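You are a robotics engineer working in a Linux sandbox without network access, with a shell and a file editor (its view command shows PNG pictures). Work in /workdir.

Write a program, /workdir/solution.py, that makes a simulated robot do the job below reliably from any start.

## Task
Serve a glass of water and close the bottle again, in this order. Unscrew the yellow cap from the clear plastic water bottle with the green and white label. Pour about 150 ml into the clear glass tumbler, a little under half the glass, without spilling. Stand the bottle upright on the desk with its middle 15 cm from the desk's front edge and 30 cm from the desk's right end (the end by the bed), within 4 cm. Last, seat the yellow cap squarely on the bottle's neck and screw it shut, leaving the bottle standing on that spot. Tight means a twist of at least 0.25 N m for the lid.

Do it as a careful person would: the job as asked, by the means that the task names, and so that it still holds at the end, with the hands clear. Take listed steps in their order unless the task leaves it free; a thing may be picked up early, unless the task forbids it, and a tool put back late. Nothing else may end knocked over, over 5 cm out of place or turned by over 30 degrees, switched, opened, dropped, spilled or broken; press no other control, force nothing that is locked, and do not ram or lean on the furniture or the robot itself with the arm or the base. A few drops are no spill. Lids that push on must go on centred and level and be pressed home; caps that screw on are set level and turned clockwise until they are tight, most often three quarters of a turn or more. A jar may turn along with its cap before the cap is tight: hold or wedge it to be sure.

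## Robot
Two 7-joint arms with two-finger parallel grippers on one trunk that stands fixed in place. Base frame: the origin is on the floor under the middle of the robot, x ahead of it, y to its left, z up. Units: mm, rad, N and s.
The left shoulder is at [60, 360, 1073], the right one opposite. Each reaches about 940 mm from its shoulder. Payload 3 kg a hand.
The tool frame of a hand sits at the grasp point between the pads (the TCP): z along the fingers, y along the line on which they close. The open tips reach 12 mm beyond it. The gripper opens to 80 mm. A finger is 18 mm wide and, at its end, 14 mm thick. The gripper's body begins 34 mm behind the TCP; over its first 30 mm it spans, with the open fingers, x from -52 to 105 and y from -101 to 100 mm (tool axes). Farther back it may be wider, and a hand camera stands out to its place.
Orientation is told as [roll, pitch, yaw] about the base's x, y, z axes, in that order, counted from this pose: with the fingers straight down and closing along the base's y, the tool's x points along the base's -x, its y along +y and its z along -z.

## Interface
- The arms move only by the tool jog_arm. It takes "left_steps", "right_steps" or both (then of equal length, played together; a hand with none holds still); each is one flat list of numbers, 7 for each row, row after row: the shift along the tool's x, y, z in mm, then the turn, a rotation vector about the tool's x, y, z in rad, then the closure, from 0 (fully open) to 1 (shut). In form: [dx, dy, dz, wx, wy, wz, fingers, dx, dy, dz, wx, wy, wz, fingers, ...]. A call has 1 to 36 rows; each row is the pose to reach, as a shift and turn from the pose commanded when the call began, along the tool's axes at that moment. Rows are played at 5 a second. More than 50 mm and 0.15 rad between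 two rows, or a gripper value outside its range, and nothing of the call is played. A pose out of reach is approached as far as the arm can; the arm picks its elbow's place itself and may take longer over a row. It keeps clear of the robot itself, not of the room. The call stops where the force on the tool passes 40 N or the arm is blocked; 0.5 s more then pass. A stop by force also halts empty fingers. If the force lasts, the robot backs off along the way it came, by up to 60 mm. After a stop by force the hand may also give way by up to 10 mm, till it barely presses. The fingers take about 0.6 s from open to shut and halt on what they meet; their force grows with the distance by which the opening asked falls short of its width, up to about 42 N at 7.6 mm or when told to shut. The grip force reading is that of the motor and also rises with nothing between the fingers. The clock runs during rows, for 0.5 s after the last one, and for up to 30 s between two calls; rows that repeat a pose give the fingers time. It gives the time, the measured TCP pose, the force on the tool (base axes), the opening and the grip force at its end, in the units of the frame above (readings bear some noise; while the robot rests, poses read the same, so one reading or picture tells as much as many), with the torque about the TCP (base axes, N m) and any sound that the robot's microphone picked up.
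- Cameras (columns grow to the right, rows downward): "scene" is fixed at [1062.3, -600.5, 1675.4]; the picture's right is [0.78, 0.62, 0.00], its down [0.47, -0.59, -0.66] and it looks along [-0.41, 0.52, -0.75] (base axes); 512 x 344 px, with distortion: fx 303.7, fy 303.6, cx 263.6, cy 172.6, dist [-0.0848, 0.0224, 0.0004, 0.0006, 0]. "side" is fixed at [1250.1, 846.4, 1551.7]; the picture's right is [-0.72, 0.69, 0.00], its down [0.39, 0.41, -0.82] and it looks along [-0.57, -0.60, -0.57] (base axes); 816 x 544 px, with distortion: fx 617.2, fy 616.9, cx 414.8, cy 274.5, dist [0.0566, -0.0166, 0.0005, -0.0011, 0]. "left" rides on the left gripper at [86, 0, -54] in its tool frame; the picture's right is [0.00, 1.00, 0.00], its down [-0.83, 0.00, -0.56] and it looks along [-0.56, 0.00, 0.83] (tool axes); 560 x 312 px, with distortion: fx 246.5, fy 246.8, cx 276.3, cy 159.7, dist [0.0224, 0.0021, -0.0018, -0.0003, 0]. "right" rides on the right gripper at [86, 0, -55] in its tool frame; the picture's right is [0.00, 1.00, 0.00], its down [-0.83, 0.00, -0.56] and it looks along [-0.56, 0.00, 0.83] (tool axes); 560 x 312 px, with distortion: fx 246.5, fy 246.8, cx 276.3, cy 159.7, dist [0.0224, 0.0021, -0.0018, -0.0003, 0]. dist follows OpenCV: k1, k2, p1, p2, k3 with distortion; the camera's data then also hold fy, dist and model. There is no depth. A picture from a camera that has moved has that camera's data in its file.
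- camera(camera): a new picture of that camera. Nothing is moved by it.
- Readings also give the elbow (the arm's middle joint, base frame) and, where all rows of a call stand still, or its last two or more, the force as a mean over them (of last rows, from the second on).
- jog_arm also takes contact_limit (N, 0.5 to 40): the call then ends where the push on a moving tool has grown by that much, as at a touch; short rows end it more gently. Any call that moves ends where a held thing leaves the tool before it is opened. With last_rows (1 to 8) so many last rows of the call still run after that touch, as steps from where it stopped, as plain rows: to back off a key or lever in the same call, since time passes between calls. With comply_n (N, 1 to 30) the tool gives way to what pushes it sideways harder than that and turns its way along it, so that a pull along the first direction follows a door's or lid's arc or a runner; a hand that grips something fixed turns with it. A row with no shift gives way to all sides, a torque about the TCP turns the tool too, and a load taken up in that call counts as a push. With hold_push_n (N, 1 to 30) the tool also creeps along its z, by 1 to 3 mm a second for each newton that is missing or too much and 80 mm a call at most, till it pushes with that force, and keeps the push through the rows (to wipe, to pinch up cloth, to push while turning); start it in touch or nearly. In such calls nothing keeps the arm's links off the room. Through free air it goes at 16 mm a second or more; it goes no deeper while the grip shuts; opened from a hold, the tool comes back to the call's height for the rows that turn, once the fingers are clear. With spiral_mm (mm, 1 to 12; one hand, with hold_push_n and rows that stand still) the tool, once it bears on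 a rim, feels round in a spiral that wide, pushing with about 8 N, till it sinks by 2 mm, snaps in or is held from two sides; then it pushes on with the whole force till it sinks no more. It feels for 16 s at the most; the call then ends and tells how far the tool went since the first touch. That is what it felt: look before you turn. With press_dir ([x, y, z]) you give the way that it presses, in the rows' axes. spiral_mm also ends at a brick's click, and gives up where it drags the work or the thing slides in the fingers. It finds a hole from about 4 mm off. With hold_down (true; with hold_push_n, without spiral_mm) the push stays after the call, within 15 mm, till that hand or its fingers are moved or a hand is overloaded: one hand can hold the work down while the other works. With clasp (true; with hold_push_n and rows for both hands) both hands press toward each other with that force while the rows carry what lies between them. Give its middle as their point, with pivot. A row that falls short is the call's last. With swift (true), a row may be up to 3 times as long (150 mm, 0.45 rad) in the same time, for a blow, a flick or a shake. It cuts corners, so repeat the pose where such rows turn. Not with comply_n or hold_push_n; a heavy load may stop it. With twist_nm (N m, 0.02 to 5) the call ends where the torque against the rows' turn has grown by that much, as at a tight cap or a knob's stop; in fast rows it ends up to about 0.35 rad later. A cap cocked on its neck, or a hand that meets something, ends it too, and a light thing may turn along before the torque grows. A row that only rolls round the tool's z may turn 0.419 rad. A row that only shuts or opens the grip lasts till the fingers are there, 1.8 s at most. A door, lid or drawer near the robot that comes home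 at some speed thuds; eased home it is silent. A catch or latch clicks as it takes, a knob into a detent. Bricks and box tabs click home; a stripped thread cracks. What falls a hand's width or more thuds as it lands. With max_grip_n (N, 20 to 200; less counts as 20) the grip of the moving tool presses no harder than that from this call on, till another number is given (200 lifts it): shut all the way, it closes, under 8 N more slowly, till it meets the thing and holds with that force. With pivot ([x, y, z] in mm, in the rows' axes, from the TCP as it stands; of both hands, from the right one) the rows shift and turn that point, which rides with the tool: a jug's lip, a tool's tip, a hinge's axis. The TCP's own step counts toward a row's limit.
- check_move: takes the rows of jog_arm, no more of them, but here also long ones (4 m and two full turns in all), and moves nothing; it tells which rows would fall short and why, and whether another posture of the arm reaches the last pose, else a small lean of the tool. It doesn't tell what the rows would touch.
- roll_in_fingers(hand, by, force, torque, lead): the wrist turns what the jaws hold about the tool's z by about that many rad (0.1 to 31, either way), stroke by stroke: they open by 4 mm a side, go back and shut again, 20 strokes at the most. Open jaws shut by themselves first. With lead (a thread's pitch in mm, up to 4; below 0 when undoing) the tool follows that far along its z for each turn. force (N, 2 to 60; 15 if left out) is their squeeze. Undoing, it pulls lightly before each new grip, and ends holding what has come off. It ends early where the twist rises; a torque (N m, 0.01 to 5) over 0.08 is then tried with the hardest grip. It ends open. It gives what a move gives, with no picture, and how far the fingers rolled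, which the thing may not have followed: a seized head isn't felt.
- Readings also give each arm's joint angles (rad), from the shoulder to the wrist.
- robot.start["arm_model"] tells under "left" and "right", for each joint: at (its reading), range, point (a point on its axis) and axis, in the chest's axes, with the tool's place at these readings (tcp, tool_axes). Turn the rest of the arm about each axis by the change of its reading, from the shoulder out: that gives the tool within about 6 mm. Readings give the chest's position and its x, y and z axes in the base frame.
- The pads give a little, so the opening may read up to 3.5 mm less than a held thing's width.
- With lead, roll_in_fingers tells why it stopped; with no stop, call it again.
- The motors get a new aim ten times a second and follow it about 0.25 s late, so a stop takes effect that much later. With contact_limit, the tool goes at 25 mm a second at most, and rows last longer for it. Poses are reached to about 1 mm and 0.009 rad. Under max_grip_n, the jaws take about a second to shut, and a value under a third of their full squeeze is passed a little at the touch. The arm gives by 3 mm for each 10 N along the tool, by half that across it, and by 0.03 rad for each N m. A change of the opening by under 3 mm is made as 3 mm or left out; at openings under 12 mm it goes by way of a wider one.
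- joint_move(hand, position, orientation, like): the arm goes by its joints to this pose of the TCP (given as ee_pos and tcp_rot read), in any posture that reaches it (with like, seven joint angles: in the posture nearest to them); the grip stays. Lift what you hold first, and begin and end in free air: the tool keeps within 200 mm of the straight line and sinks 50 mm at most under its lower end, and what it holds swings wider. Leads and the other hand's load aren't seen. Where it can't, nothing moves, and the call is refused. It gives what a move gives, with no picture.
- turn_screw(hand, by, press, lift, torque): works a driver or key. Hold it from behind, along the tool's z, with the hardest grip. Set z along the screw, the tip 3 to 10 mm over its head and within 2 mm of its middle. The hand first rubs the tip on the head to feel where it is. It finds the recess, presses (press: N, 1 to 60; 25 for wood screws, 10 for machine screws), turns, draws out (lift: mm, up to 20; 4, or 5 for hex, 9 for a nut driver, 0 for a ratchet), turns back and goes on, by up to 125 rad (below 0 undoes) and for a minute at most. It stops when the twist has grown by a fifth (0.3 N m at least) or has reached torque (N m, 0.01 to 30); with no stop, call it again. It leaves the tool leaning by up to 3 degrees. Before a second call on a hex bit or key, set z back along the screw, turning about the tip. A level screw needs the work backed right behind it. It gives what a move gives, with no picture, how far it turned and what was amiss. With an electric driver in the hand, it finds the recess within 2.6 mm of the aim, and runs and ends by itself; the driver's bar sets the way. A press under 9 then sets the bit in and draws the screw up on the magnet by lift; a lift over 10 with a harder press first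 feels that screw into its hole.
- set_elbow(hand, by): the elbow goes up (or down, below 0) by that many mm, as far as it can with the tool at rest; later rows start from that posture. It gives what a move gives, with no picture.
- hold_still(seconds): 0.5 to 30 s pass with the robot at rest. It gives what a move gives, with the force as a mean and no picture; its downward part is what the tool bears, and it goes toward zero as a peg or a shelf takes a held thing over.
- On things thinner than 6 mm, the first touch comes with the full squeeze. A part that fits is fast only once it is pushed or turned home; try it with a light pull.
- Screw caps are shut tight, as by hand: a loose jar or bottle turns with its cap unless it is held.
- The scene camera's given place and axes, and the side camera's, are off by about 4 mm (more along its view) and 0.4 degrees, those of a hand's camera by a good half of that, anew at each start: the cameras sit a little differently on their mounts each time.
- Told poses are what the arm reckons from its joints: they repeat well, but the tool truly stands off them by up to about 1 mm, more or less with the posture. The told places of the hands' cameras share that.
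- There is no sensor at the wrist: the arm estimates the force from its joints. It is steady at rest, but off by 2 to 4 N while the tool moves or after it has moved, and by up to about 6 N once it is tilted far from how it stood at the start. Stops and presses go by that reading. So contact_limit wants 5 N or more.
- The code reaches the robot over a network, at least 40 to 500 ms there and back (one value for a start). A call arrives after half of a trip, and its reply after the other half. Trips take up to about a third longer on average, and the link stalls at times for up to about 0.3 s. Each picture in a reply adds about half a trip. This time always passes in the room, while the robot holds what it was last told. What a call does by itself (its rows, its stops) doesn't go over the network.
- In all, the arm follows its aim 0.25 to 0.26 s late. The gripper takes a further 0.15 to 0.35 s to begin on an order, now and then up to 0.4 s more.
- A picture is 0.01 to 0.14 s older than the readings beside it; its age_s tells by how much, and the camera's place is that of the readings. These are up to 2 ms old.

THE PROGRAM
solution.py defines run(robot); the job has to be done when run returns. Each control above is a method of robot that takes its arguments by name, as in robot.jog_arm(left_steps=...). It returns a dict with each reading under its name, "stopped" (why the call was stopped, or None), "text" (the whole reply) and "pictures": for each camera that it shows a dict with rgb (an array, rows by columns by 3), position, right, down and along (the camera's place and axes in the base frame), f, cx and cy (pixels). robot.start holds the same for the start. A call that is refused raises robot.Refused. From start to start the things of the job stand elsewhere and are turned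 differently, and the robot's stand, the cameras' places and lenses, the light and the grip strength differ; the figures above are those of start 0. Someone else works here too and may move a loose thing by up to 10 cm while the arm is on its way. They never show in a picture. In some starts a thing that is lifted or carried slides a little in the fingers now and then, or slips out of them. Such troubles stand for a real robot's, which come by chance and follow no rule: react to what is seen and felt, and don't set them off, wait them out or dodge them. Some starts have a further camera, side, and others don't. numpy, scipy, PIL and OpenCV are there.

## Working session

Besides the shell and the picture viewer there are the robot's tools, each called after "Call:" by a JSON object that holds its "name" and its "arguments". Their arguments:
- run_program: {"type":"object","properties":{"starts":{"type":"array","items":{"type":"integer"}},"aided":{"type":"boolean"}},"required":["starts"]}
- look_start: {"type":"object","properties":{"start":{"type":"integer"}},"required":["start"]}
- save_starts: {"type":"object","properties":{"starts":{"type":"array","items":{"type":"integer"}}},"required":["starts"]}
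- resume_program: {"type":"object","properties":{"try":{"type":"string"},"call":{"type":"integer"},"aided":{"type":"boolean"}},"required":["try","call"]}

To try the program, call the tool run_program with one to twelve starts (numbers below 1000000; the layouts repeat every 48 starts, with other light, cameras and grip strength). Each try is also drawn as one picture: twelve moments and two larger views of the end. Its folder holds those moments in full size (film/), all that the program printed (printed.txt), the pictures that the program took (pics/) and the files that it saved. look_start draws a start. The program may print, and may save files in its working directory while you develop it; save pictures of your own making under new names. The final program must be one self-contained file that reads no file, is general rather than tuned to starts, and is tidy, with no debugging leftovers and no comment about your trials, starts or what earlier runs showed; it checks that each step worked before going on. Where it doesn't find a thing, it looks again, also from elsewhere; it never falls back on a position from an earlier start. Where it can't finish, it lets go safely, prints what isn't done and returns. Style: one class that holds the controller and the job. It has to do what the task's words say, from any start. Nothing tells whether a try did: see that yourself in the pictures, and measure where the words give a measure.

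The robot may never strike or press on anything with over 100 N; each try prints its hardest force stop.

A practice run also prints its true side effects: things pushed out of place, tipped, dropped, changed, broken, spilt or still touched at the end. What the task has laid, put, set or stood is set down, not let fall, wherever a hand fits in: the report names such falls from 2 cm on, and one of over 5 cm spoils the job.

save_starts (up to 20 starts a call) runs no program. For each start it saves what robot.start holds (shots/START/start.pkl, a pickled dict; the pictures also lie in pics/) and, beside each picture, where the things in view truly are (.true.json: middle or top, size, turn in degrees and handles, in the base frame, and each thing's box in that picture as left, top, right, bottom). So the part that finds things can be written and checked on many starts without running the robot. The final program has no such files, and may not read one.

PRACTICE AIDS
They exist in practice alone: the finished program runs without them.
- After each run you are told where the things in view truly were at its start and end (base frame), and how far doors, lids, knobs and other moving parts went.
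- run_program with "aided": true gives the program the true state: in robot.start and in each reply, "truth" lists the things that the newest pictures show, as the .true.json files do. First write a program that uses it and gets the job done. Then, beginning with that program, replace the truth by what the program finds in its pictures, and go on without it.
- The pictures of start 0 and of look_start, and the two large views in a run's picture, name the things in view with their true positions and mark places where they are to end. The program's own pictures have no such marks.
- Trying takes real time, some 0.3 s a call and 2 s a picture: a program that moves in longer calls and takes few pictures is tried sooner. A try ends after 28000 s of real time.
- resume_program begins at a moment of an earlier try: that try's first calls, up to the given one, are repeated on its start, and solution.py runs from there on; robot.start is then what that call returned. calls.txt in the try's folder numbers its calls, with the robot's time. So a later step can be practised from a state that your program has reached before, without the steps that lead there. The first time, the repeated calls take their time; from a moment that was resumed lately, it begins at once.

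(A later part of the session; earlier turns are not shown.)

View /workdir/view/a.png

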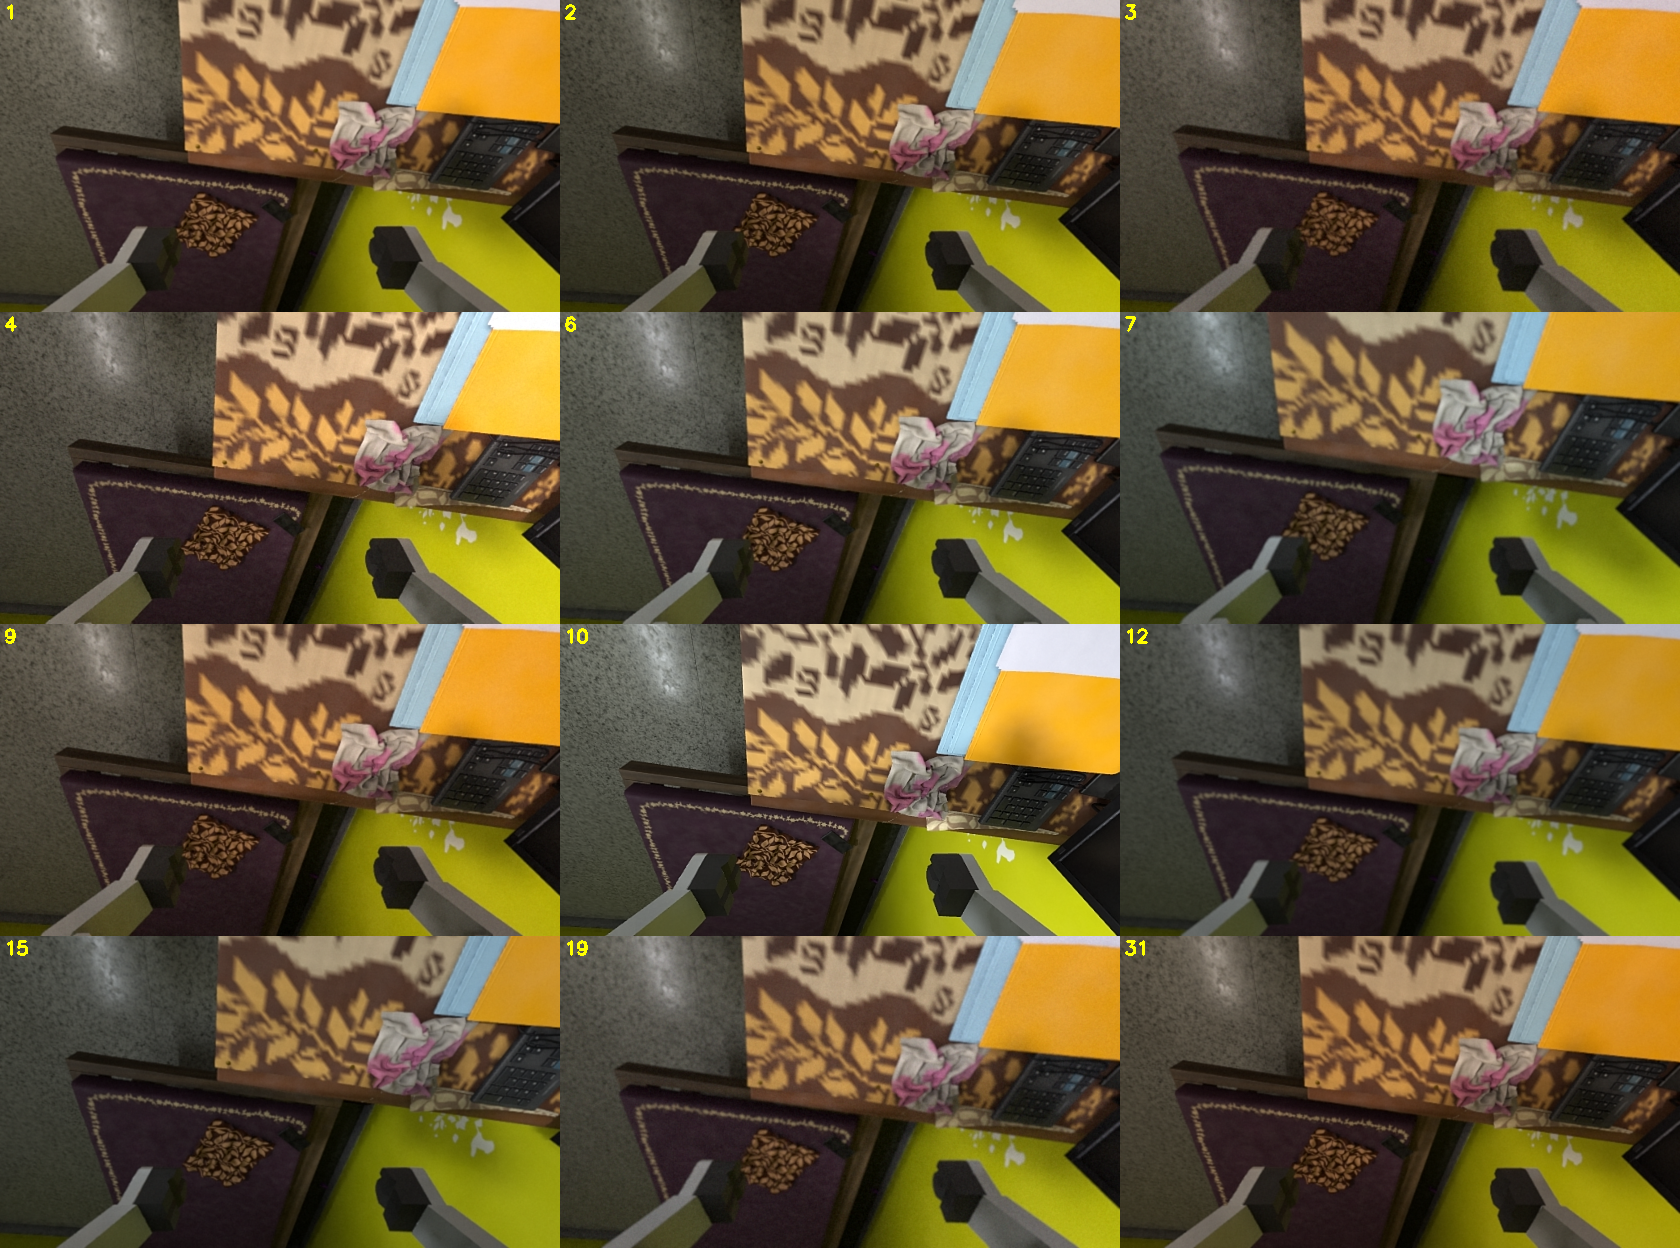

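```bash
cd /workdir && ls -la . src runs && cat src/a_head.py src/b_geom.py
```

```text
.:
total 268
drwxr-xr-x  8 agent agent  4096 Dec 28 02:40 .
drwxr-xr-x 22 root  root   4096 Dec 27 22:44 ..
-rw-r--r--  1 agent agent  2638 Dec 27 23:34 _dev.py
-rw-r--r--  1 agent agent  1480 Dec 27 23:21 _e1.py
-rw-r--r--  1 agent agent  1948 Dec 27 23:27 _e2.py
-rw-r--r--  1 agent agent  2018 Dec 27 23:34 _e3.py
-rw-r--r--  1 agent agent  2901 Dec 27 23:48 _e4.py
-rw-r--r--  1 agent agent  2270 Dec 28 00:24 _e5.py
-rw-r--r--  1 agent agent  3488 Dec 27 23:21 _kin.py
-rw-r--r--  1 agent agent   288 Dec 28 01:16 build.py
-rw-r--r--  1 agent agent 45078 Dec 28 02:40 core.py
-rw-r--r--  1 agent agent  5426 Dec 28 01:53 dev1.py
-rw-r--r--  1 agent agent  4359 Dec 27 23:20 kin.py
-rw-r--r--  1 agent agent   725 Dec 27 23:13 kin0.py
-rw-r--r--  1 agent agent 18497 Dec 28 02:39 levels.pkl
-rwxr-xr-x  1 agent agent   346 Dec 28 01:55 mk.sh
-rw-r--r--  1 agent agent  8434 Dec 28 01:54 mock.py
-rw-r--r--  1 agent agent   824 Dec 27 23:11 mont.py
-rw-r--r--  1 agent agent  1142 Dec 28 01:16 offl.py
drwxr-xr-x  2 agent agent  4096 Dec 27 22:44 pics
-rw-r--r--  1 agent agent   180 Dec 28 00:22 pk.py
drwxr-xr-x 24 agent agent  4096 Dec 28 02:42 runs
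-rw-r--r--  1 agent agent  1518 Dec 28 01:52 see0.py
drwxr-xr-x 38 agent agent  4096 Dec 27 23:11 shots
-rw-r--r--  1 agent agent 52079 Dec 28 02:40 solution.py
drwxr-xr-x  2 agent agent  4096 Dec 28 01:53 src
drwxr-xr-x  3 agent agent  4096 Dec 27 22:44 start0
-rw-r--r--  1 agent agent  1515 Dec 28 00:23 t1.py
-rw-r--r--  1 agent agent   673 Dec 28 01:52 t2.py
-rw-r--r--  1 agent agent   770 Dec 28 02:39 t3.py
-rw-r--r--  1 agent agent  1545 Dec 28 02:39 t4.py
-rw-r--r--  1 agent agent  1353 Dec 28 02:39 t5.py
-rw-r--r--  1 agent agent  1058 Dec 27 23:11 tab.py
drwxr-xr-x  2 agent agent  4096 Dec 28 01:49 view
-rw-r--r--  1 agent agent   901 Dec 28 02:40 x1.py
-rw-r--r--  1 agent agent   668 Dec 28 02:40 x2.py

runs:
total 96
drwxr-xr-x 24 agent agent 4096 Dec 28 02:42 .
drwxr-xr-x  8 agent agent 4096 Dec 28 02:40 ..
drwxr-xr-x  4 agent agent 4096 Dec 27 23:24 003_start5
drwxr-xr-x  4 agent agent 4096 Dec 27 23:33 004_start5
drwxr-xr-x  4 agent agent 4096 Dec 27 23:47 005_start5
drwxr-xr-x  4 agent agent 4096 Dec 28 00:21 006_start5
drwxr-xr-x  4 agent agent 4096 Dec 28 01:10 007_start5
drwxr-xr-x  4 agent agent 4096 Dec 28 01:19 008_start0
drwxr-xr-x  4 agent agent 4096 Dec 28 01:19 008_start8
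drwxr-xr-x  4 agent agent 4096 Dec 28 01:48 009_start0
drwxr-xr-x  4 agent agent 4096 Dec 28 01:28 009_start8
drwxr-xr-x  4 agent agent 4096 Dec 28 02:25 010_start1
drwxr-xr-x  4 agent agent 4096 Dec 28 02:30 010_start10
drwxr-xr-x  4 agent agent 4096 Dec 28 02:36 010_start12
drwxr-xr-x  4 agent agent 4096 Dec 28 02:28 010_start15
drwxr-xr-x  4 agent agent 4096 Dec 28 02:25 010_start19
drwxr-xr-x  4 agent agent 4096 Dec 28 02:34 010_start2
drwxr-xr-x  4 agent agent 4096 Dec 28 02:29 010_start3
drwxr-xr-x  4 agent agent 4096 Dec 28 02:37 010_start31
drwxr-xr-x  4 agent agent 4096 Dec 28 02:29 010_start4
drwxr-xr-x  4 agent agent 4096 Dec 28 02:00 010_start6
drwxr-xr-x  4 agent agent 4096 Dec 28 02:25 010_start7
drwxr-xr-x  4 agent agent 4096 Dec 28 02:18 010_start9
drwxr-xr-x  4 agent agent 4096 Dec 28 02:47 011_start6

src:
total 64
drwxr-xr-x 2 agent agent  4096 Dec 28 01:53 .
drwxr-xr-x 8 agent agent  4096 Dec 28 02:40 ..
-rw-r--r-- 1 agent agent  3351 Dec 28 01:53 a_head.py
-rw-r--r-- 1 agent agent  8885 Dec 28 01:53 b_geom.py
-rw-r--r-- 1 agent agent  5173 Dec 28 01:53 c_ctrl.py
-rw-r--r-- 1 agent agent 17030 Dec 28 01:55 d_plan.py
-rw-r--r-- 1 agent agent  2635 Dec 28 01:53 e_see.py
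-rw-r--r-- 1 agent agent  8004 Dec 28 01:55 f_job.py
"""Serve a glass of water and close the bottle again.

The left hand holds the bottle from the side (its camera below the fingers) and pours.
The right hand turns the cap from above and keeps it meanwhile; its camera watches the desk.
All lengths are in mm and in the base frame unless a comment says otherwise.
"""
import itertools

import cv2
import numpy as np
from scipy import ndimage, optimize
from scipy.spatial.transform import Rotation, Slerp

LEFT, RIGHT = "left", "right"
UP = np.array([0.0, 0.0, 1.0])
FINGERS_DOWN = np.diag([-1.0, 1.0, -1.0])

# The job.
POUR_ML = 150.0
SPOT_FROM_CORNER = np.array([150.0, 300.0])
SPOT_LEEWAY = 32.0
TIGHT_NM = 0.45

# The room and the things. Heights of things count from the desk top.
DESK_Z = 780.0
FREE_DEPTH = 270.0  # behind this strip along the front edge lies clutter
CLUTTER_HEIGHT = 65.0
TALL_DEPTH = 430.0  # from here on stand the computer and the monitors
GLASS_HEIGHT, GLASS_RIM, GLASS_FOOT = 92.0, 39.0, 31.0
WELL_FLOOR, WELL_RADII = 10.5, (30.5, 37.5)  # the glass's inside
LEVELS = np.arange(4, 80, 0.5)
BOTTLE_HEIGHT, BOTTLE_RADIUS, MOUTH_RADIUS = 213.0, 32.0, 12.0
CAP_TOP, CAP_HEIGHT, CAP_RADIUS = 216.5, 13.0, 16.0
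THREAD_PITCH = 3.0

# How the things are held. The open bottle buckles in a hard grip.
HOLD_HEIGHT, HOLD_SHORT, HOLD_PITCH = 132.0, 3.0, 0.14
BOTTLE_GRIP_N, CAP_GRIP_N = 20, 30
CAP_HOLD_HEIGHT = 213.5
LOW_LIFT, HIGH_LIFT = 20.0, 115.0

# Balls (x, y, z, radius) that fill the bottle, the hand and the arm's links, each in its own axes.
BOTTLE_BALLS = np.array(
    [(0, 0, z, 32) for z in (32, 60, 88, 112, 132)] + [(0, 0, 160, 25), (0, 0, 180, 18), (0, 0, 199, 17)]
    + [(22 * np.cos(a), 22 * np.sin(a), 9, 9) for a in np.arange(8) * np.pi / 4], float)
HAND_BALLS = np.array(
    [(x, y, z, 10) for x, z in ((-13, -44), (13, -44), (-22, -85), (22, -85)) for y in np.linspace(-91, 91, 7)]
    + [(0, y, z, 11) for y, z in ((-45, 1), (45, 1), (-55, -22), (55, -22))]
    + [(86, 0, -62, 24), (56, 0, -86, 12), (-34, 0, -60, 22), (0, 0, -122, 45), (0, 0, -165, 45), (0, 0, -215, 46)],
    float)
WRIST_BALLS = np.array([(0, -5, 0, 50), (-50, 0, 5, 45)], float)
FOREARM_BALLS = np.array([(0, 0, -380, 85), (0, 0, -300, 60), (0, 0, -230, 58), (0, 40, -180, 45), (0, 75, -120, 38),
                          (0, 80, -60, 38), (0, 75, 0, 55), (0, 30, 0, 55)], float)


class WaterServer:
    """Holds the controller and the job."""

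    def __init__(self, robot):
        self.robot = robot
        self.state = {}
        self.commanded = {}
        self.take_reply(robot.start, resync=(LEFT, RIGHT))
        self.closure = {LEFT: 0.0, RIGHT: 0.0}
        models, chest = robot.start["arm_model"], np.array(robot.start["chest position"])
        self.shoulder = {hand: chest + model["point"][0] for hand, model in models.items()}
        self.handedness = {hand: np.sign(model["axis"][0][2]) for hand, model in models.items()}
        self.limits = np.array(models[LEFT]["range"])
        self.corner = None  # the desk's front right corner
        self.glass = None
        self.bottle = None
        self.cap = None  # where it lies on the desk
        self.heading = None  # the way the left fingers point while they hold the upright bottle
        self.holding = False
        self.slide = 0.0  # how far the bottle has sunk in the fingers
        self.poured = 0.0

    # ---------------------------------------------------------------- geometry

    @staticmethod
    def turn(axis, angle):
        """Rotation matrices about the x (0), y (1) or z (2) axis."""
        angle = np.asarray(angle, float)
        matrix = np.zeros(angle.shape + (3, 3))
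        i, j = (axis + 1) % 3, (axis + 2) % 3
        matrix[..., axis, axis] = 1
        matrix[..., i, i] = matrix[..., j, j] = np.cos(angle)
        matrix[..., j, i] = np.sin(angle)
        matrix[..., i, j] = -np.sin(angle)
        return matrix

    @staticmethod
    def way(angle):
        return np.stack([np.cos(angle), np.sin(angle)], -1)

    @staticmethod
    def bearing(vector):
        return np.arctan2(vector[..., 1], vector[..., 0])

    @staticmethod
    def wrap(angle):
        return (angle + np.pi) % (2 * np.pi) - np.pi

    @staticmethod
    def at_height(place, height):
        """Points that lie so high over these places on the desk."""
        x, y, z = np.broadcast_arrays(place[..., 0], place[..., 1], DESK_Z + np.asarray(height, float))
        return np.stack([x, y, z], -1)

    @staticmethod
    def placed(balls, origin, axes):
        centres = origin[..., None, :] + balls[:, :3] @ np.swapaxes(axes, -1, -2)
        return np.concatenate([centres, np.broadcast_to(balls[:, 3:], centres.shape[:-1] + (1,))], -1)

    @staticmethod
    def line(start, end, steps):
        """Poses on the straight way between two poses, without the first."""
        share = np.arange(1, steps + 1)[:, None] / steps
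        swing = Rotation.from_matrix(end[1] @ start[1].T).as_rotvec()
        return start[0] + share * (end[0] - start[0]), Rotation.from_rotvec(share * swing).as_matrix() @ start[1]

    @staticmethod
    def polyline(corners, count):
        """Evenly spaced points on the way through these corners, and its length."""
        corners = np.array(corners)
        run = np.append(0, np.cumsum(np.linalg.norm(np.diff(corners, axis=0), axis=1) + 1e-6))
        return np.stack([np.interp(np.linspace(0, run[-1], count), run, c) for c in corners.T], -1), run[-1]

    def chain(self, poses, steps):
        parts = [self.line(a, b, steps) for a, b in zip(poses, poses[1:])]
        return np.concatenate([part[0] for part in parts]), np.concatenate([part[1] for part in parts])

    def from_above(self, yaw, lean=0.0):
        """Tool axes with the fingers down, leaning towards the way the hand's camera looks."""
        return self.turn(2, yaw) @ self.turn(1, -np.asarray(lean)) @ FINGERS_DOWN

    def hold_pose(self, foot, axes):
        """The left tool's pose for a held bottle with this foot and these axes (x: heading, z: to the mouth)."""
        grip = np.array([-HOLD_SHORT, 0.0, HOLD_HEIGHT + self.slide])
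        return foot + axes @ grip, axes @ self.turn(1, np.pi / 2 + HOLD_PITCH)

    def held_bottle(self, position, axes):
        """The foot and the axes of the bottle that the left tool holds in this pose."""
        axes = axes @ self.turn(1, -np.pi / 2 - HOLD_PITCH)
        return position - axes @ np.array([-HOLD_SHORT, 0.0, HOLD_HEIGHT + self.slide]), axes

    def upright_pose(self, place, heading, lift=0.0):
        return self.hold_pose(self.at_height(place, lift), self.turn(2, heading))

    # ---------------------------------------------------------------- the arms' model

    def links(self, hand, joints):
        """The links' axes, and the places of elbow, wrist and tool, at these joint angles."""
        axes, frame = [], np.eye(3)
        for i in range(7):
            step = self.turn(1, joints[..., i]) if i % 2 else self.turn(2, self.handedness[hand] * joints[..., i])
            frame = frame @ step
            axes.append(frame)
        elbow = self.shoulder[hand] + axes[2] @ [82.5, 0, 316]
        wrist = elbow + axes[3] @ [-82.5, 0, 384]
        return axes, elbow, wrist, wrist + axes[5] @ [-88, 0, 207]

    def arm_balls(self, hand, joints):
        axes, _, wrist, tool = self.links(hand, joints)
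        return np.concatenate([self.placed(HAND_BALLS, tool, axes[6]), self.placed(WRIST_BALLS, wrist, axes[5]),
                               self.placed(FOREARM_BALLS, wrist, axes[4])], -2)

    def follow(self, hand, joints, positions, axes):
        """Predicts the postures along several paths, which the arm takes by the least change of its joints.

        Returns the postures and, for each, by how much the tool misses its pose.
        """
        low, high = self.limits[:, 0] + 0.04, self.limits[:, 1] - 0.04
        low[3] = 0.6  # just short of the stretched elbow
        joints = np.broadcast_to(joints, (len(positions), 7))
        postures, misses = [], []
        for k in range(positions.shape[1]):
            for _ in range(4):
                frames, elbow, wrist, tool = self.links(hand, joints)
                shift = positions[:, k] - tool
                swing = Rotation.from_matrix(axes[:, k] @ np.swapaxes(frames[6], 1, 2)).as_rotvec()
                miss = np.linalg.norm(shift, axis=1) + 200 * np.linalg.norm(swing, axis=1)
                if miss.max() < 0.3:
                    break
                hinges = np.stack([frame[..., 1] if i % 2 else self.handedness[hand] * frame[..., 2]
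                                   for i, frame in enumerate(frames)], 1)
                pivots = np.stack(np.broadcast_arrays(*[self.shoulder[hand]] * 3, elbow, wrist, wrist, tool), 1)
                rows = np.concatenate([np.cross(hinges, tool[:, None] - pivots) / 1000, hinges], 2)
                error = np.concatenate([shift / 1000, swing], 1)[..., None]
                for _ in range(2):
                    change = (rows @ np.linalg.solve(np.swapaxes(rows, 1, 2) @ rows + 2e-5 * np.eye(6), error))[..., 0]
                    stuck = ((joints <= low) & (change < 0)) | ((joints >= high) & (change > 0))
                    rows = rows * ~stuck[..., None]
                change /= np.maximum(1, np.abs(change).max(1, keepdims=True) / 0.35)
                joints = np.clip(joints + change, low, high)
            postures.append(joints)
            misses.append(miss)
        return np.stack(postures, 1), np.stack(misses, 1)

    def side_posture(self, side, position, axes):
        """A left-arm posture for a level hand, its wrist above the hand and bent to one side (+1 or -1)."""
        seed = np.array([0.0, 0.7, 0.0, 1.9, 2.2 * side, 1.0, -2.9])
        seed[0] = -self.bearing(position - self.shoulder[LEFT])
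        frames, _, _, tool = self.links(LEFT, seed)
        path = self.line((tool, frames[6]), (position, axes), 8)
        return self.follow(LEFT, seed, path[0][None], path[1][None])[0][0, -1]

    # ---------------------------------------------------------------- clearances

    def floor_under(self, balls):
        """The height of the desk, or of what may stand on it, under these balls."""
        depth = balls[..., 0] + 0.7 * balls[..., 3] - self.corner[0]
        floor = np.where(depth > -40, DESK_Z, 0.0)
        return floor + CLUTTER_HEIGHT * np.clip((depth - FREE_DEPTH) / 60, 0, 1) + 500 * (depth > TALL_DEPTH)

    def gap_to_desk(self, balls):
        return (balls[..., 2] - balls[..., 3] - self.floor_under(balls)).min(-1)

    @staticmethod
    def gap_to_column(balls, place, radius, height):
        beside = np.linalg.norm(balls[..., :2] - place, axis=-1) - radius
        above = balls[..., 2] - DESK_Z - height
        distance = np.hypot(np.maximum(beside, 0), np.maximum(above, 0)) + np.minimum(np.maximum(beside, above), 0)
        return (distance - balls[..., 3]).min(-1)

    def gap_to_glass(self, balls):
        return self.gap_to_column(balls, self.glass, GLASS_RIM + 1, GLASS_HEIGHT)

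    @staticmethod
    def gap_between(balls, others):
        centres, other_centres = balls[..., :3], others[:, :3]
        squares = (centres ** 2).sum(-1)[..., None] - 2 * centres @ other_centres.T + (other_centres ** 2).sum(-1)
        return (np.sqrt(np.maximum(squares, 0)) - balls[..., 3:] - others[:, 3]).min((-1, -2))

    def rate(self, hand, joints, positions, axes, loaded=False, avoid=None):
        """How much room several paths leave the arm (below 0: none), and the postures along them."""
        postures, misses = self.follow(hand, joints, positions, axes)
        balls = self.arm_balls(hand, postures)
        room = np.minimum(self.gap_to_desk(balls), self.gap_to_glass(balls))
        if loaded:
            room = np.minimum(room, self.gap_to_glass(self.placed(BOTTLE_BALLS, *self.held_bottle(positions, axes))))
        if avoid is not None:
            room = np.minimum(room, [self.gap_between(path, avoid) - 10 for path in balls])
        to_limit = np.minimum(postures - self.limits[:, 0], self.limits[:, 1] - postures).min(-1)
        ease = np.minimum(6 + 60 * to_limit, 6 + 60 * (postures[..., 3] - 0.6))
        return np.minimum(np.minimum(room, ease), 40 - 25 * misses).min(1), postures
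```

```bash
cd /workdir && cat src/c_ctrl.py src/d_plan.py
```

```text
    # ---------------------------------------------------------------- the controller

    def take_reply(self, reply, resync=()):
        self.state.update({name: value for name, value in reply.items() if name != "pictures"})
        for hand in resync:
            self.commanded[hand] = self.pose(hand)
        return reply

    def pose(self, hand):
        axes = Rotation.from_euler("xyz", self.state[hand + "_tcp_rot"]).as_matrix() @ FINGERS_DOWN
        return np.array(self.state[hand + "_ee_pos"], float), axes

    def joints(self, hand):
        return np.array(self.state[hand + "_joint angles"], float)

    def opening(self, hand):
        return self.state[hand + "_grip_width"]

    def play(self, hand, positions, axes, **options):
        """Jogs the tool through these poses. Returns why it was stopped, or None."""
        for first in range(0, len(positions), 36):
            origin, frame = self.commanded[hand]
            part, part_axes = positions[first:first + 36], axes[first:first + 36]
            rows = np.column_stack([(part - origin) @ frame, Rotation.from_matrix(frame.T @ part_axes).as_rotvec(),
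                                    np.full(len(part), self.closure[hand])])
            reply = self.take_reply(self.robot.jog_arm(**{hand + "_steps": rows.ravel().tolist()}, **options))
            self.commanded[hand] = part[-1], part_axes[-1]
            if reply["stopped"] or np.linalg.norm(self.pose(hand)[0] - part[-1]) > 5:
                self.commanded[hand] = self.pose(hand)
            if reply["stopped"]:
                return reply["stopped"]
        return None

    def move(self, hand, *poses, speed=180.0, turn_speed=0.6, **options):
        """Moves on straight lines through these poses (mm/s, rad/s). Returns why it was stopped, or None."""
        poses = [self.commanded[hand], *poses]
        parts = []
        for start, end in zip(poses, poses[1:]):
            seconds = max(np.linalg.norm(end[0] - start[0]) / speed,
                          Rotation.from_matrix(end[1] @ start[1].T).magnitude() / turn_speed)
            parts.append(self.line(start, end, max(1, int(np.ceil(5 * seconds - 0.01)))))
        return self.play(hand, *(np.concatenate(column) for column in zip(*parts)), **options)

    def shift(self, hand, offset, **options):
        position, axes = self.commanded[hand]
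        return self.move(hand, (position + offset, axes), **options)

    def travel(self, hand, *poses, **options):
        """A move through free air, which has to arrive."""
        stopped = self.move(hand, *poses, **options)
        if stopped or np.linalg.norm(self.pose(hand)[0] - poses[-1][0]) > 8:
            raise RuntimeError(f"the {hand} hand did not arrive ({stopped or 'out of reach'})")

    def glide(self, hand, positions, axes, speed, turn_speed):
        """Moves along a path (mm/s, rad/s), starting and stopping gently. Returns why it was stopped, or None."""
        turns = Rotation.from_matrix(axes)
        spans = np.maximum(np.linalg.norm(np.diff(positions, axis=0), axis=1) / speed,
                           (turns[1:] * turns[:-1].inv()).magnitude() / turn_speed)
        times = np.append(0, np.cumsum(spans + 1e-4))
        steps = int(np.ceil(5 * times[-1])) + 2
        paces = np.minimum(np.minimum(np.arange(1, steps + 1), np.arange(steps, 0, -1)), 3)
        at = np.minimum(np.cumsum(paces) / paces.sum(), 1) * times[-1]
        return self.play(hand, np.stack([np.interp(at, times, column) for column in positions.T], -1),
                         Slerp(times, turns)(at).as_matrix())

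    def grip(self, hand, closure, force=None):
        self.closure[hand] = closure
        options = {} if force is None else {"max_grip_n": force}
        self.take_reply(self.robot.jog_arm(**{hand + "_steps": [0.0] * 6 + [closure]}, **options))
        return self.opening(hand)

    def swing(self, hand, pose, posture):
        """Goes to a pose in free air by the joints, into a posture like this one."""
        orientation = Rotation.from_matrix(pose[1] @ FINGERS_DOWN).as_euler("xyz")
        reply = self.robot.joint_move(hand=hand, position=pose[0].tolist(), orientation=orientation.tolist(),
                                      like=posture.tolist())
        self.take_reply(reply, resync=(hand,))
        if reply["stopped"]:
            raise RuntimeError(f"the {hand} arm was stopped on its way ({reply['stopped']})")

    def roll(self, angle, torque, lead):
        """Turns the cap, stroke by stroke. Returns how far the fingers rolled and why they stopped."""
        reply = self.robot.roll_in_fingers(hand=RIGHT, by=angle, force=20, torque=torque, lead=lead)
        self.take_reply(reply, resync=(RIGHT,))
        self.closure[RIGHT] = 1.0 if self.holds_cap() else 1 - self.opening(RIGHT) / 80
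        return abs(float(reply["fingers rolled"])), reply["stopped"] or ""

    def holds_cap(self):
        return 24 < self.opening(RIGHT) < 2 * CAP_RADIUS + 2

    def holds_bottle(self):
        return 44 < self.opening(LEFT) < 2 * BOTTLE_RADIUS + 2

    def picture(self, camera):
        return self.take_reply(self.robot.camera(camera=camera))["pictures"][camera]

    # ---------------------------------------------------------------- planning the left arm

    def heading_at(self, place, skew):
        """The heading that lies so far to the left of the line from the left shoulder to this place."""
        return self.bearing(place - self.shoulder[LEFT][:2]) + skew

    def arm_side(self):
        return np.sign(self.joints(LEFT)[4])

    def posture_on_arrival(self, joints, places, headings, lift=LOW_LIFT):
        """The left arm's postures after it has carried the bottle to each of these places and headings."""
        frames, _, _, tool = self.links(LEFT, joints)
        start, axes = self.held_bottle(tool, frames[6])
        skew = self.wrap(self.bearing(axes[:, 0]) - self.heading_at(start[:2], 0))
        share = np.linspace(0, 1, 9)[1:]
        route = start[:2] + share[:, None] * (places[:, None] - start[:2])
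        skews = skew + share * (self.wrap(headings - self.heading_at(places, 0))[:, None] - skew)
        return self.follow(LEFT, joints, *self.upright_pose(route, self.heading_at(route, skews), lift))[0][:, -1]

    def approach_poses(self, place, heading):
        """The way to the standing bottle: high up behind it, down to its height, and at it."""
        at_bottle, axes = self.upright_pose(place, heading)
        behind = at_bottle - np.append(115 * self.way(heading), -10)
        return [(behind - np.append(90 * self.way(heading), -225), axes), (behind, axes), (at_bottle, axes)]

    def plan_grasp(self, side):
        """The best heading for taking the bottle: (room, heading, first posture, last posture)."""
        skews = np.radians(np.arange(14, 76, 6))
        headings = self.heading_at(self.bottle, -side * skews)
        ways = [self.approach_poses(self.bottle, heading) for heading in headings]
        postures = np.array([self.side_posture(side, *way[1]) for way in ways])
        rises = [self.line(way[1], way[0], 5) for way in ways]
        postures = self.follow(LEFT, postures, *map(np.array, zip(*rises)))[0][:, -1]
        room, along = self.rate(LEFT, postures, *map(np.array, zip(*[self.chain(way, 6) for way in ways])))
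        best = np.argmax(np.minimum(room, 22) - 8 * np.abs(skews - 0.6))
        return room[best], headings[best], postures[best], along[best, -1]

    def plan_stand(self, joints, places, costs):
        """The best of these places, and a heading, for standing the bottle: (room, place, heading, posture)."""
        skews = -np.sign(joints[4]) * np.radians(np.arange(12, 60, 5))
        index = np.repeat(np.arange(len(places)), len(skews))
        skews, places, costs = np.tile(skews, len(places)), places[index], costs[index]
        headings = self.heading_at(places, skews)
        postures = self.posture_on_arrival(joints, places, headings)
        lifts = np.array([LOW_LIFT, LOW_LIFT / 2, 0.0, 0.0])
        poses = self.upright_pose(places[:, None], np.repeat(headings[:, None], len(lifts), 1), lifts)
        room, along = self.rate(LEFT, postures, *poses, loaded=True)
        best = np.argmax(np.minimum(room, 10) * 3 + np.minimum(room, 22) * 0.5 - costs - 4 * np.abs(np.abs(skews) - 0.5))
        return room[best], places[best], headings[best], along[best, -1]

    def cap_in_reach(self, places, spare=0.0):
        return np.linalg.norm(places - self.shoulder[RIGHT][:2], axis=-1) < 776 - spare

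    def plan_work_spot(self, joints):
        """A free place on the desk where both hands reach the bottle."""
        grid = np.array(list(itertools.product(np.arange(55, FREE_DEPTH - 40, 35), np.arange(200, 900, 35))))
        places = np.vstack([self.bottle, self.corner + grid])
        free = (self.cap_in_reach(places, 8) & (np.linalg.norm(places - self.glass, axis=1) > 115)
                & (np.linalg.norm(places - self.corner - SPOT_FROM_CORNER, axis=1) > 80))
        costs = np.linalg.norm(places[free] - self.bottle, axis=1) / 40
        return self.plan_stand(joints, places[free], costs)

    def plan_final_spot(self, joints):
        """The place nearest to the one asked for where both hands reach the bottle, clear of the glass."""
        rings = [radius * self.way(np.arange(count) * 2 * np.pi / count)
                 for radius, count in ((0, 1), (9, 8), (17, 12), (25, 16), (SPOT_LEEWAY, 20))]
        offsets = np.concatenate(rings)
        offsets = offsets[self.cap_in_reach(self.corner + SPOT_FROM_CORNER + offsets)]
        if not len(offsets):
            raise RuntimeError("the right hand cannot reach the bottle's spot")
        return self.plan_stand(joints, self.corner + SPOT_FROM_CORNER + offsets, (offsets ** 2).sum(1) / 90)

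    def pour_poses(self, plan, tilts):
        """The left tool's poses, and the lip's heights, as the bottle tips to its left towards the glass.

        The plan holds the hand's heading, the way of the tip from that heading, and how far the lip keeps
        to the hand's side of the glass's middle.
        """
        heading, veer, aside = plan
        grid = np.radians(np.arange(0, 101, 2))
        tips = self.turn(2, heading + veer) @ self.turn(1, grid) @ self.turn(2, -veer)
        lip = np.append(MOUTH_RADIUS * self.way(veer), BOTTLE_HEIGHT)
        back = np.interp(np.degrees(grid), [0, 24, 52], [92, 70, 12])
        lips = self.glass - back[:, None] * self.way(heading + veer) + aside * self.way(heading + veer + np.pi / 2)
        feet = self.at_height(lips, 0) - tips @ lip
        balls = np.concatenate([self.placed(BOTTLE_BALLS, feet, tips),
                                self.placed(HAND_BALLS, *self.hold_pose(feet, tips))], 1)
        beside = np.maximum(np.linalg.norm(balls[..., :2] - self.glass, axis=-1) - GLASS_RIM - 1, 0)
        reach = (balls[..., 3] + 11) ** 2 - beside ** 2
        over_glass = np.where(reach > 0, DESK_Z + GLASS_HEIGHT + np.sqrt(np.abs(reach)), 0)
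        heights = (np.maximum(over_glass, self.floor_under(balls) + balls[..., 3] + 16) - balls[..., 2]).max(1)
        heights = np.maximum(heights, GLASS_HEIGHT + 20)
        heights[0] = max(heights[0], BOTTLE_HEIGHT + LOW_LIFT)
        heights = (heights[None] - 110 * np.abs(grid[:, None] - grid[None])).max(1)
        feet[:, 2] += heights
        feet = np.stack([np.interp(tilts, grid, column) for column in feet.T], -1)
        tips = self.turn(2, heading + veer) @ self.turn(1, tilts) @ self.turn(2, -veer)
        return (*self.hold_pose(feet, tips), np.interp(tilts, grid, heights))

    def plan_pour(self, joints):
        """The best way to tip the bottle over the glass: (room, plan, postures)."""
        skews = -np.sign(joints[4]) * np.radians(np.arange(5, 80, 7))
        plans = np.array([(self.heading_at(self.glass, skew), veer, aside) for skew in skews
                          for veer in np.radians([70, 80, 90]) for aside in (0, 7, 14)])
        tilts = np.radians(np.arange(0, 97, 6))
        positions, axes, heights = map(np.array, zip(*[self.pour_poses(plan, tilts) for plan in plans]))
        feet = self.held_bottle(positions[:, 0], axes[:, 0])[0]
        postures = self.posture_on_arrival(joints, feet[:, :2], plans[:, 0])
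        room, along = self.rate(LEFT, postures, positions, axes, loaded=True)
        fall = heights[:, tilts > 1.25].mean(1) - GLASS_HEIGHT
        off_desk = np.maximum(self.corner[0] + 35 - feet[:, 0], 0)
        costs = fall / 8 + plans[:, 2] / 4 + 10 * np.abs(plans[:, 1] - np.radians(80)) + off_desk / 30
        best = np.argmax(3 * np.minimum(room, 10) - costs)
        return room[best], plans[best], along[best]

    def plan_route(self, place, heading):
        """The held bottle's way to a place: low over the desk and round the glass if it can, else over it."""
        start = self.held_bottle(*self.commanded[LEFT])[0]
        skew = self.wrap(self.heading - self.heading_at(start[:2], 0))
        end_skew = self.wrap(heading - self.heading_at(place, 0))
        ring = np.concatenate([self.glass + radius * self.way(np.arange(12) * np.pi / 6) for radius in (108, 150)])
        ring = ring[ring[:, 0] < self.corner[0] + FREE_DEPTH - 25]
        detours = [[]] + [[a] for a in ring] + [[a, b] for a in ring for b in ring if 40 < np.linalg.norm(a - b) < 160]
        routes, lengths = map(np.array, zip(*[self.polyline([start[:2], *detour, place], 25)
                                              for detour in detours + [[]]]))
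        lifts = np.append(np.full(len(detours), LOW_LIFT), HIGH_LIFT)
        headings = self.heading_at(routes, np.linspace(skew, end_skew, 25))
        positions, axes = self.upright_pose(routes, headings, lifts[:, None])
        room = self.rate(LEFT, self.joints(LEFT), positions, axes, loaded=True)[0]
        off_desk = np.maximum(self.corner[0] + 35 - routes[..., 0], 0).max(1)
        best = np.argmax(3 * np.minimum(room, 10) + 0.5 * np.minimum(room, 22) - lengths / 60 - lifts / 8 - off_desk / 5)
        if room[best] < 0:
            raise RuntimeError("there is no way to carry the bottle past the glass")
        return positions[best], axes[best]

    def plan_retreat(self):
        """The open left hand's way back and up, away from the standing bottle."""
        position, axes = self.commanded[LEFT]
        back = np.append(-self.way(self.bearing(axes[:, 2])), 0)
        ways = [[(position + first * back + rise * UP, axes), (position + second * back + 130 * UP, axes),
                 (position + last * back + 230 * UP, axes)]
                for first, rise in ((15, 0), (30, 10), (60, 10)) for second in (60, 100) for last in (110, 180)]
        paths = [self.chain([(position, axes), *way], 5) for way in ways]
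        room = self.rate(LEFT, self.joints(LEFT), *map(np.array, zip(*paths)))[0]
        return ways[np.argmax(np.minimum(room, 14) + 0.05 * np.arange(len(ways)))]

    def choose_side(self):
        """The side to which the left wrist is best bent for the whole job."""
        scores = {}
        for side in (1, -1):
            room, _, _, posture = self.plan_grasp(side)
            later = self.plan_pour(posture)[0], self.plan_final_spot(posture)[0]
            scores[side] = 100 * min(room, 4) + sum(min(value, 10) for value in (room, *later)) + side
        return max(scores, key=scores.get)

    # ---------------------------------------------------------------- planning the right arm

    def left_side_balls(self, postures=None):
        """What the right arm keeps clear of: the left arm in these postures, and the bottle."""
        postures = np.atleast_2d(self.joints(LEFT) if postures is None else postures)
        balls = [self.arm_balls(LEFT, postures).reshape(-1, 4)]
        if self.holding:
            frames, _, _, tool = self.links(LEFT, postures)
            balls.append(self.placed(BOTTLE_BALLS, *self.held_bottle(tool, frames[6])).reshape(-1, 4))
        elif self.bottle is not None:
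            balls.append(self.placed(BOTTLE_BALLS, self.at_height(self.bottle, 0), np.eye(3)))
        return np.concatenate(balls)

    def right_turns(self, yaw, lean, shares):
        """The right tool's axes at these shares of its way to a yaw and a lean."""
        position, axes = self.commanded[RIGHT]
        wound = self.bearing(position - self.shoulder[RIGHT]) - self.joints(RIGHT)[6]
        own_yaw = wound + self.wrap(self.bearing(axes[:, 1]) - np.pi / 2 - wound)
        own_lean = np.arctan2(axes[:2, 2] @ self.way(own_yaw), -axes[2, 2])
        return self.from_above(own_yaw + shares * (yaw - own_yaw), own_lean + shares * (lean - own_lean))

    def right_ways(self, goals):
        """For each goal (position, yaw, lean) the right hand's best way there: (room, ways, last postures)."""
        position = self.commanded[RIGHT][0]
        home = self.shoulder[RIGHT] + [470, 60, 90]
        shares = np.array([0.1, 0.5, 0.9, 1.0])
        ways = []
        for goal, yaw, lean in goals:
            level = max(position[2], goal[2], DESK_Z + 290)
            rise, drop = np.append(position[:2], level), np.append(goal[:2], level)
            for corners in (position + shares[:, None] * (goal - position), (rise, (rise + drop) / 2, drop, goal),
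                            (rise, home, drop, goal)):
                ways.append(list(zip(corners, self.right_turns(yaw, lean, shares))))
        paths = [self.chain([self.commanded[RIGHT], *way], 6) for way in ways]
        room, postures = self.rate(RIGHT, self.joints(RIGHT), *map(np.array, zip(*paths)), avoid=self.left_side_balls())
        best = 3 * np.arange(len(goals)) + np.argmax(np.minimum(room.reshape(-1, 3), 20) - [0, 1, 2], 1)
        return room[best], [ways[i] for i in best], postures[best, -1]

    def plan_cap_route(self, goal, yaws, lean=0.0):
        """The held cap's way to a point: over the desk, beside the glass, and low but for near the bottle."""
        start = self.commanded[RIGHT][0]
        shares = np.linspace(0, 1, 25)
        vias = [(start[:2] + goal[:2]) / 2] + [np.array([self.corner[0] + depth, y]) for depth in (55, 110, 170, 230)
                                               for y in ((start[1] + goal[1]) / 2, self.glass[1])]
        paths, costs = [], []
        for via, low, (rank, yaw) in itertools.product(vias, (40, 85, 150), enumerate(yaws)):
            route, length = self.polyline([start[:2], via, goal[:2]], len(shares))
            heights = DESK_Z + low + 1.1 * np.maximum(290 - np.linalg.norm(route - self.bottle, axis=1), 0)
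            heights = np.minimum(heights, max(start[2], goal[2], DESK_Z + low))
            positions = np.vstack([start, np.column_stack([route, heights]), goal])
            paths.append((positions, self.right_turns(yaw, lean, np.concatenate([[0], shares, [1]]))))
            from_edge = (route - self.corner).min(1)
            from_glass = np.linalg.norm(route - self.glass, axis=1)
            costs.append(length / 40 + low / 15 + rank + np.maximum(80 - from_edge, 0).mean() / 2
                         + np.maximum(110 - from_glass, 0).mean())
        room = self.rate(RIGHT, self.joints(RIGHT), *map(np.array, zip(*paths)), avoid=self.left_side_balls())[0]
        best = np.argmax(6 * np.minimum(room, 6) + np.minimum(room, 16) - np.array(costs))
        if room[best] < 0:
            raise RuntimeError("there is no way to carry the cap")
        return paths[best]

    def plan_cap_rest(self):
        """A place for the cap that is well on the desk, and away from the glass, the bottle and its spot."""
        places = self.corner + np.array(list(itertools.product(np.arange(70, 170, 15), np.arange(90, 600, 15))))
        costs = (np.maximum(190 - np.linalg.norm(places - self.glass, axis=1), 0)
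                 + np.maximum(190 - np.linalg.norm(places - self.bottle, axis=1), 0)
                 + np.maximum(places[:, 1] - self.corner[1] - SPOT_FROM_CORNER[1] + 170, 0)
                 + np.maximum(130 - (places - self.corner), 0).sum(1) / 3 + 200 * ~self.cap_in_reach(places, 60))
        return places[np.argmin(costs)]

    def plan_view(self, target, elevation, distance, left_postures=None, unlike=()):
        """A way to a pose from which the right camera sees a point well while the left arm takes these postures."""
        yaws, elevations, distances = np.array(list(itertools.product(
            np.radians(np.arange(-90, 181, 22.5)), elevation + np.array([-0.12, 0, 0.2]),
            distance * np.array([1, 1.3, 1.7, 2.2])))).T
        leans = np.radians(60) - elevations  # keeps the point clear of the fingers in the picture
        axes = self.from_above(yaws, leans)
        cameras = target + distances[:, None] * np.column_stack([-np.cos(elevations)[:, None] * self.way(yaws),
                                                                 np.sin(elevations)])
        positions = cameras - axes @ [86, 0, -55]
        obstacles = self.left_side_balls(left_postures)
        rays = target + np.linspace(0.12, 1, 16)[:, None] * (cameras[:, None] - target)
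        sight = self.gap_between(np.concatenate([rays, np.zeros(rays.shape[:2] + (1,))], -1), obstacles)
        costs = (12 * distances / distance + 20 * np.abs(elevations - elevation) + np.maximum(42 - sight, 0)
                 + np.linalg.norm(positions - self.commanded[RIGHT][0], axis=1) / 150)
        for camera in unlike:
            costs += np.maximum(200 - np.linalg.norm(cameras - camera, axis=1), 0) / 5
        wrists = positions - 207 * axes[..., 2]
        hands = self.placed(HAND_BALLS, positions, axes)
        possible = ((np.linalg.norm(wrists - self.shoulder[RIGHT], axis=1) < 790) & (self.gap_to_desk(hands) > 15)
                    & (self.gap_between(hands, obstacles) > 25))
        chosen = np.flatnonzero(possible)[np.argsort(costs[possible])[:40]]
        if len(chosen):
            room, ways, postures = self.right_ways([(positions[i], yaws[i], leans[i]) for i in chosen])
            room = np.minimum(room, self.gap_between(self.arm_balls(RIGHT, postures), obstacles) - 15)
            best = np.argmax(np.where(room > 4, np.minimum(room, 12) - costs[chosen], -np.inf))
            if room[best] > 4:
                return ways[best]
        return None
```

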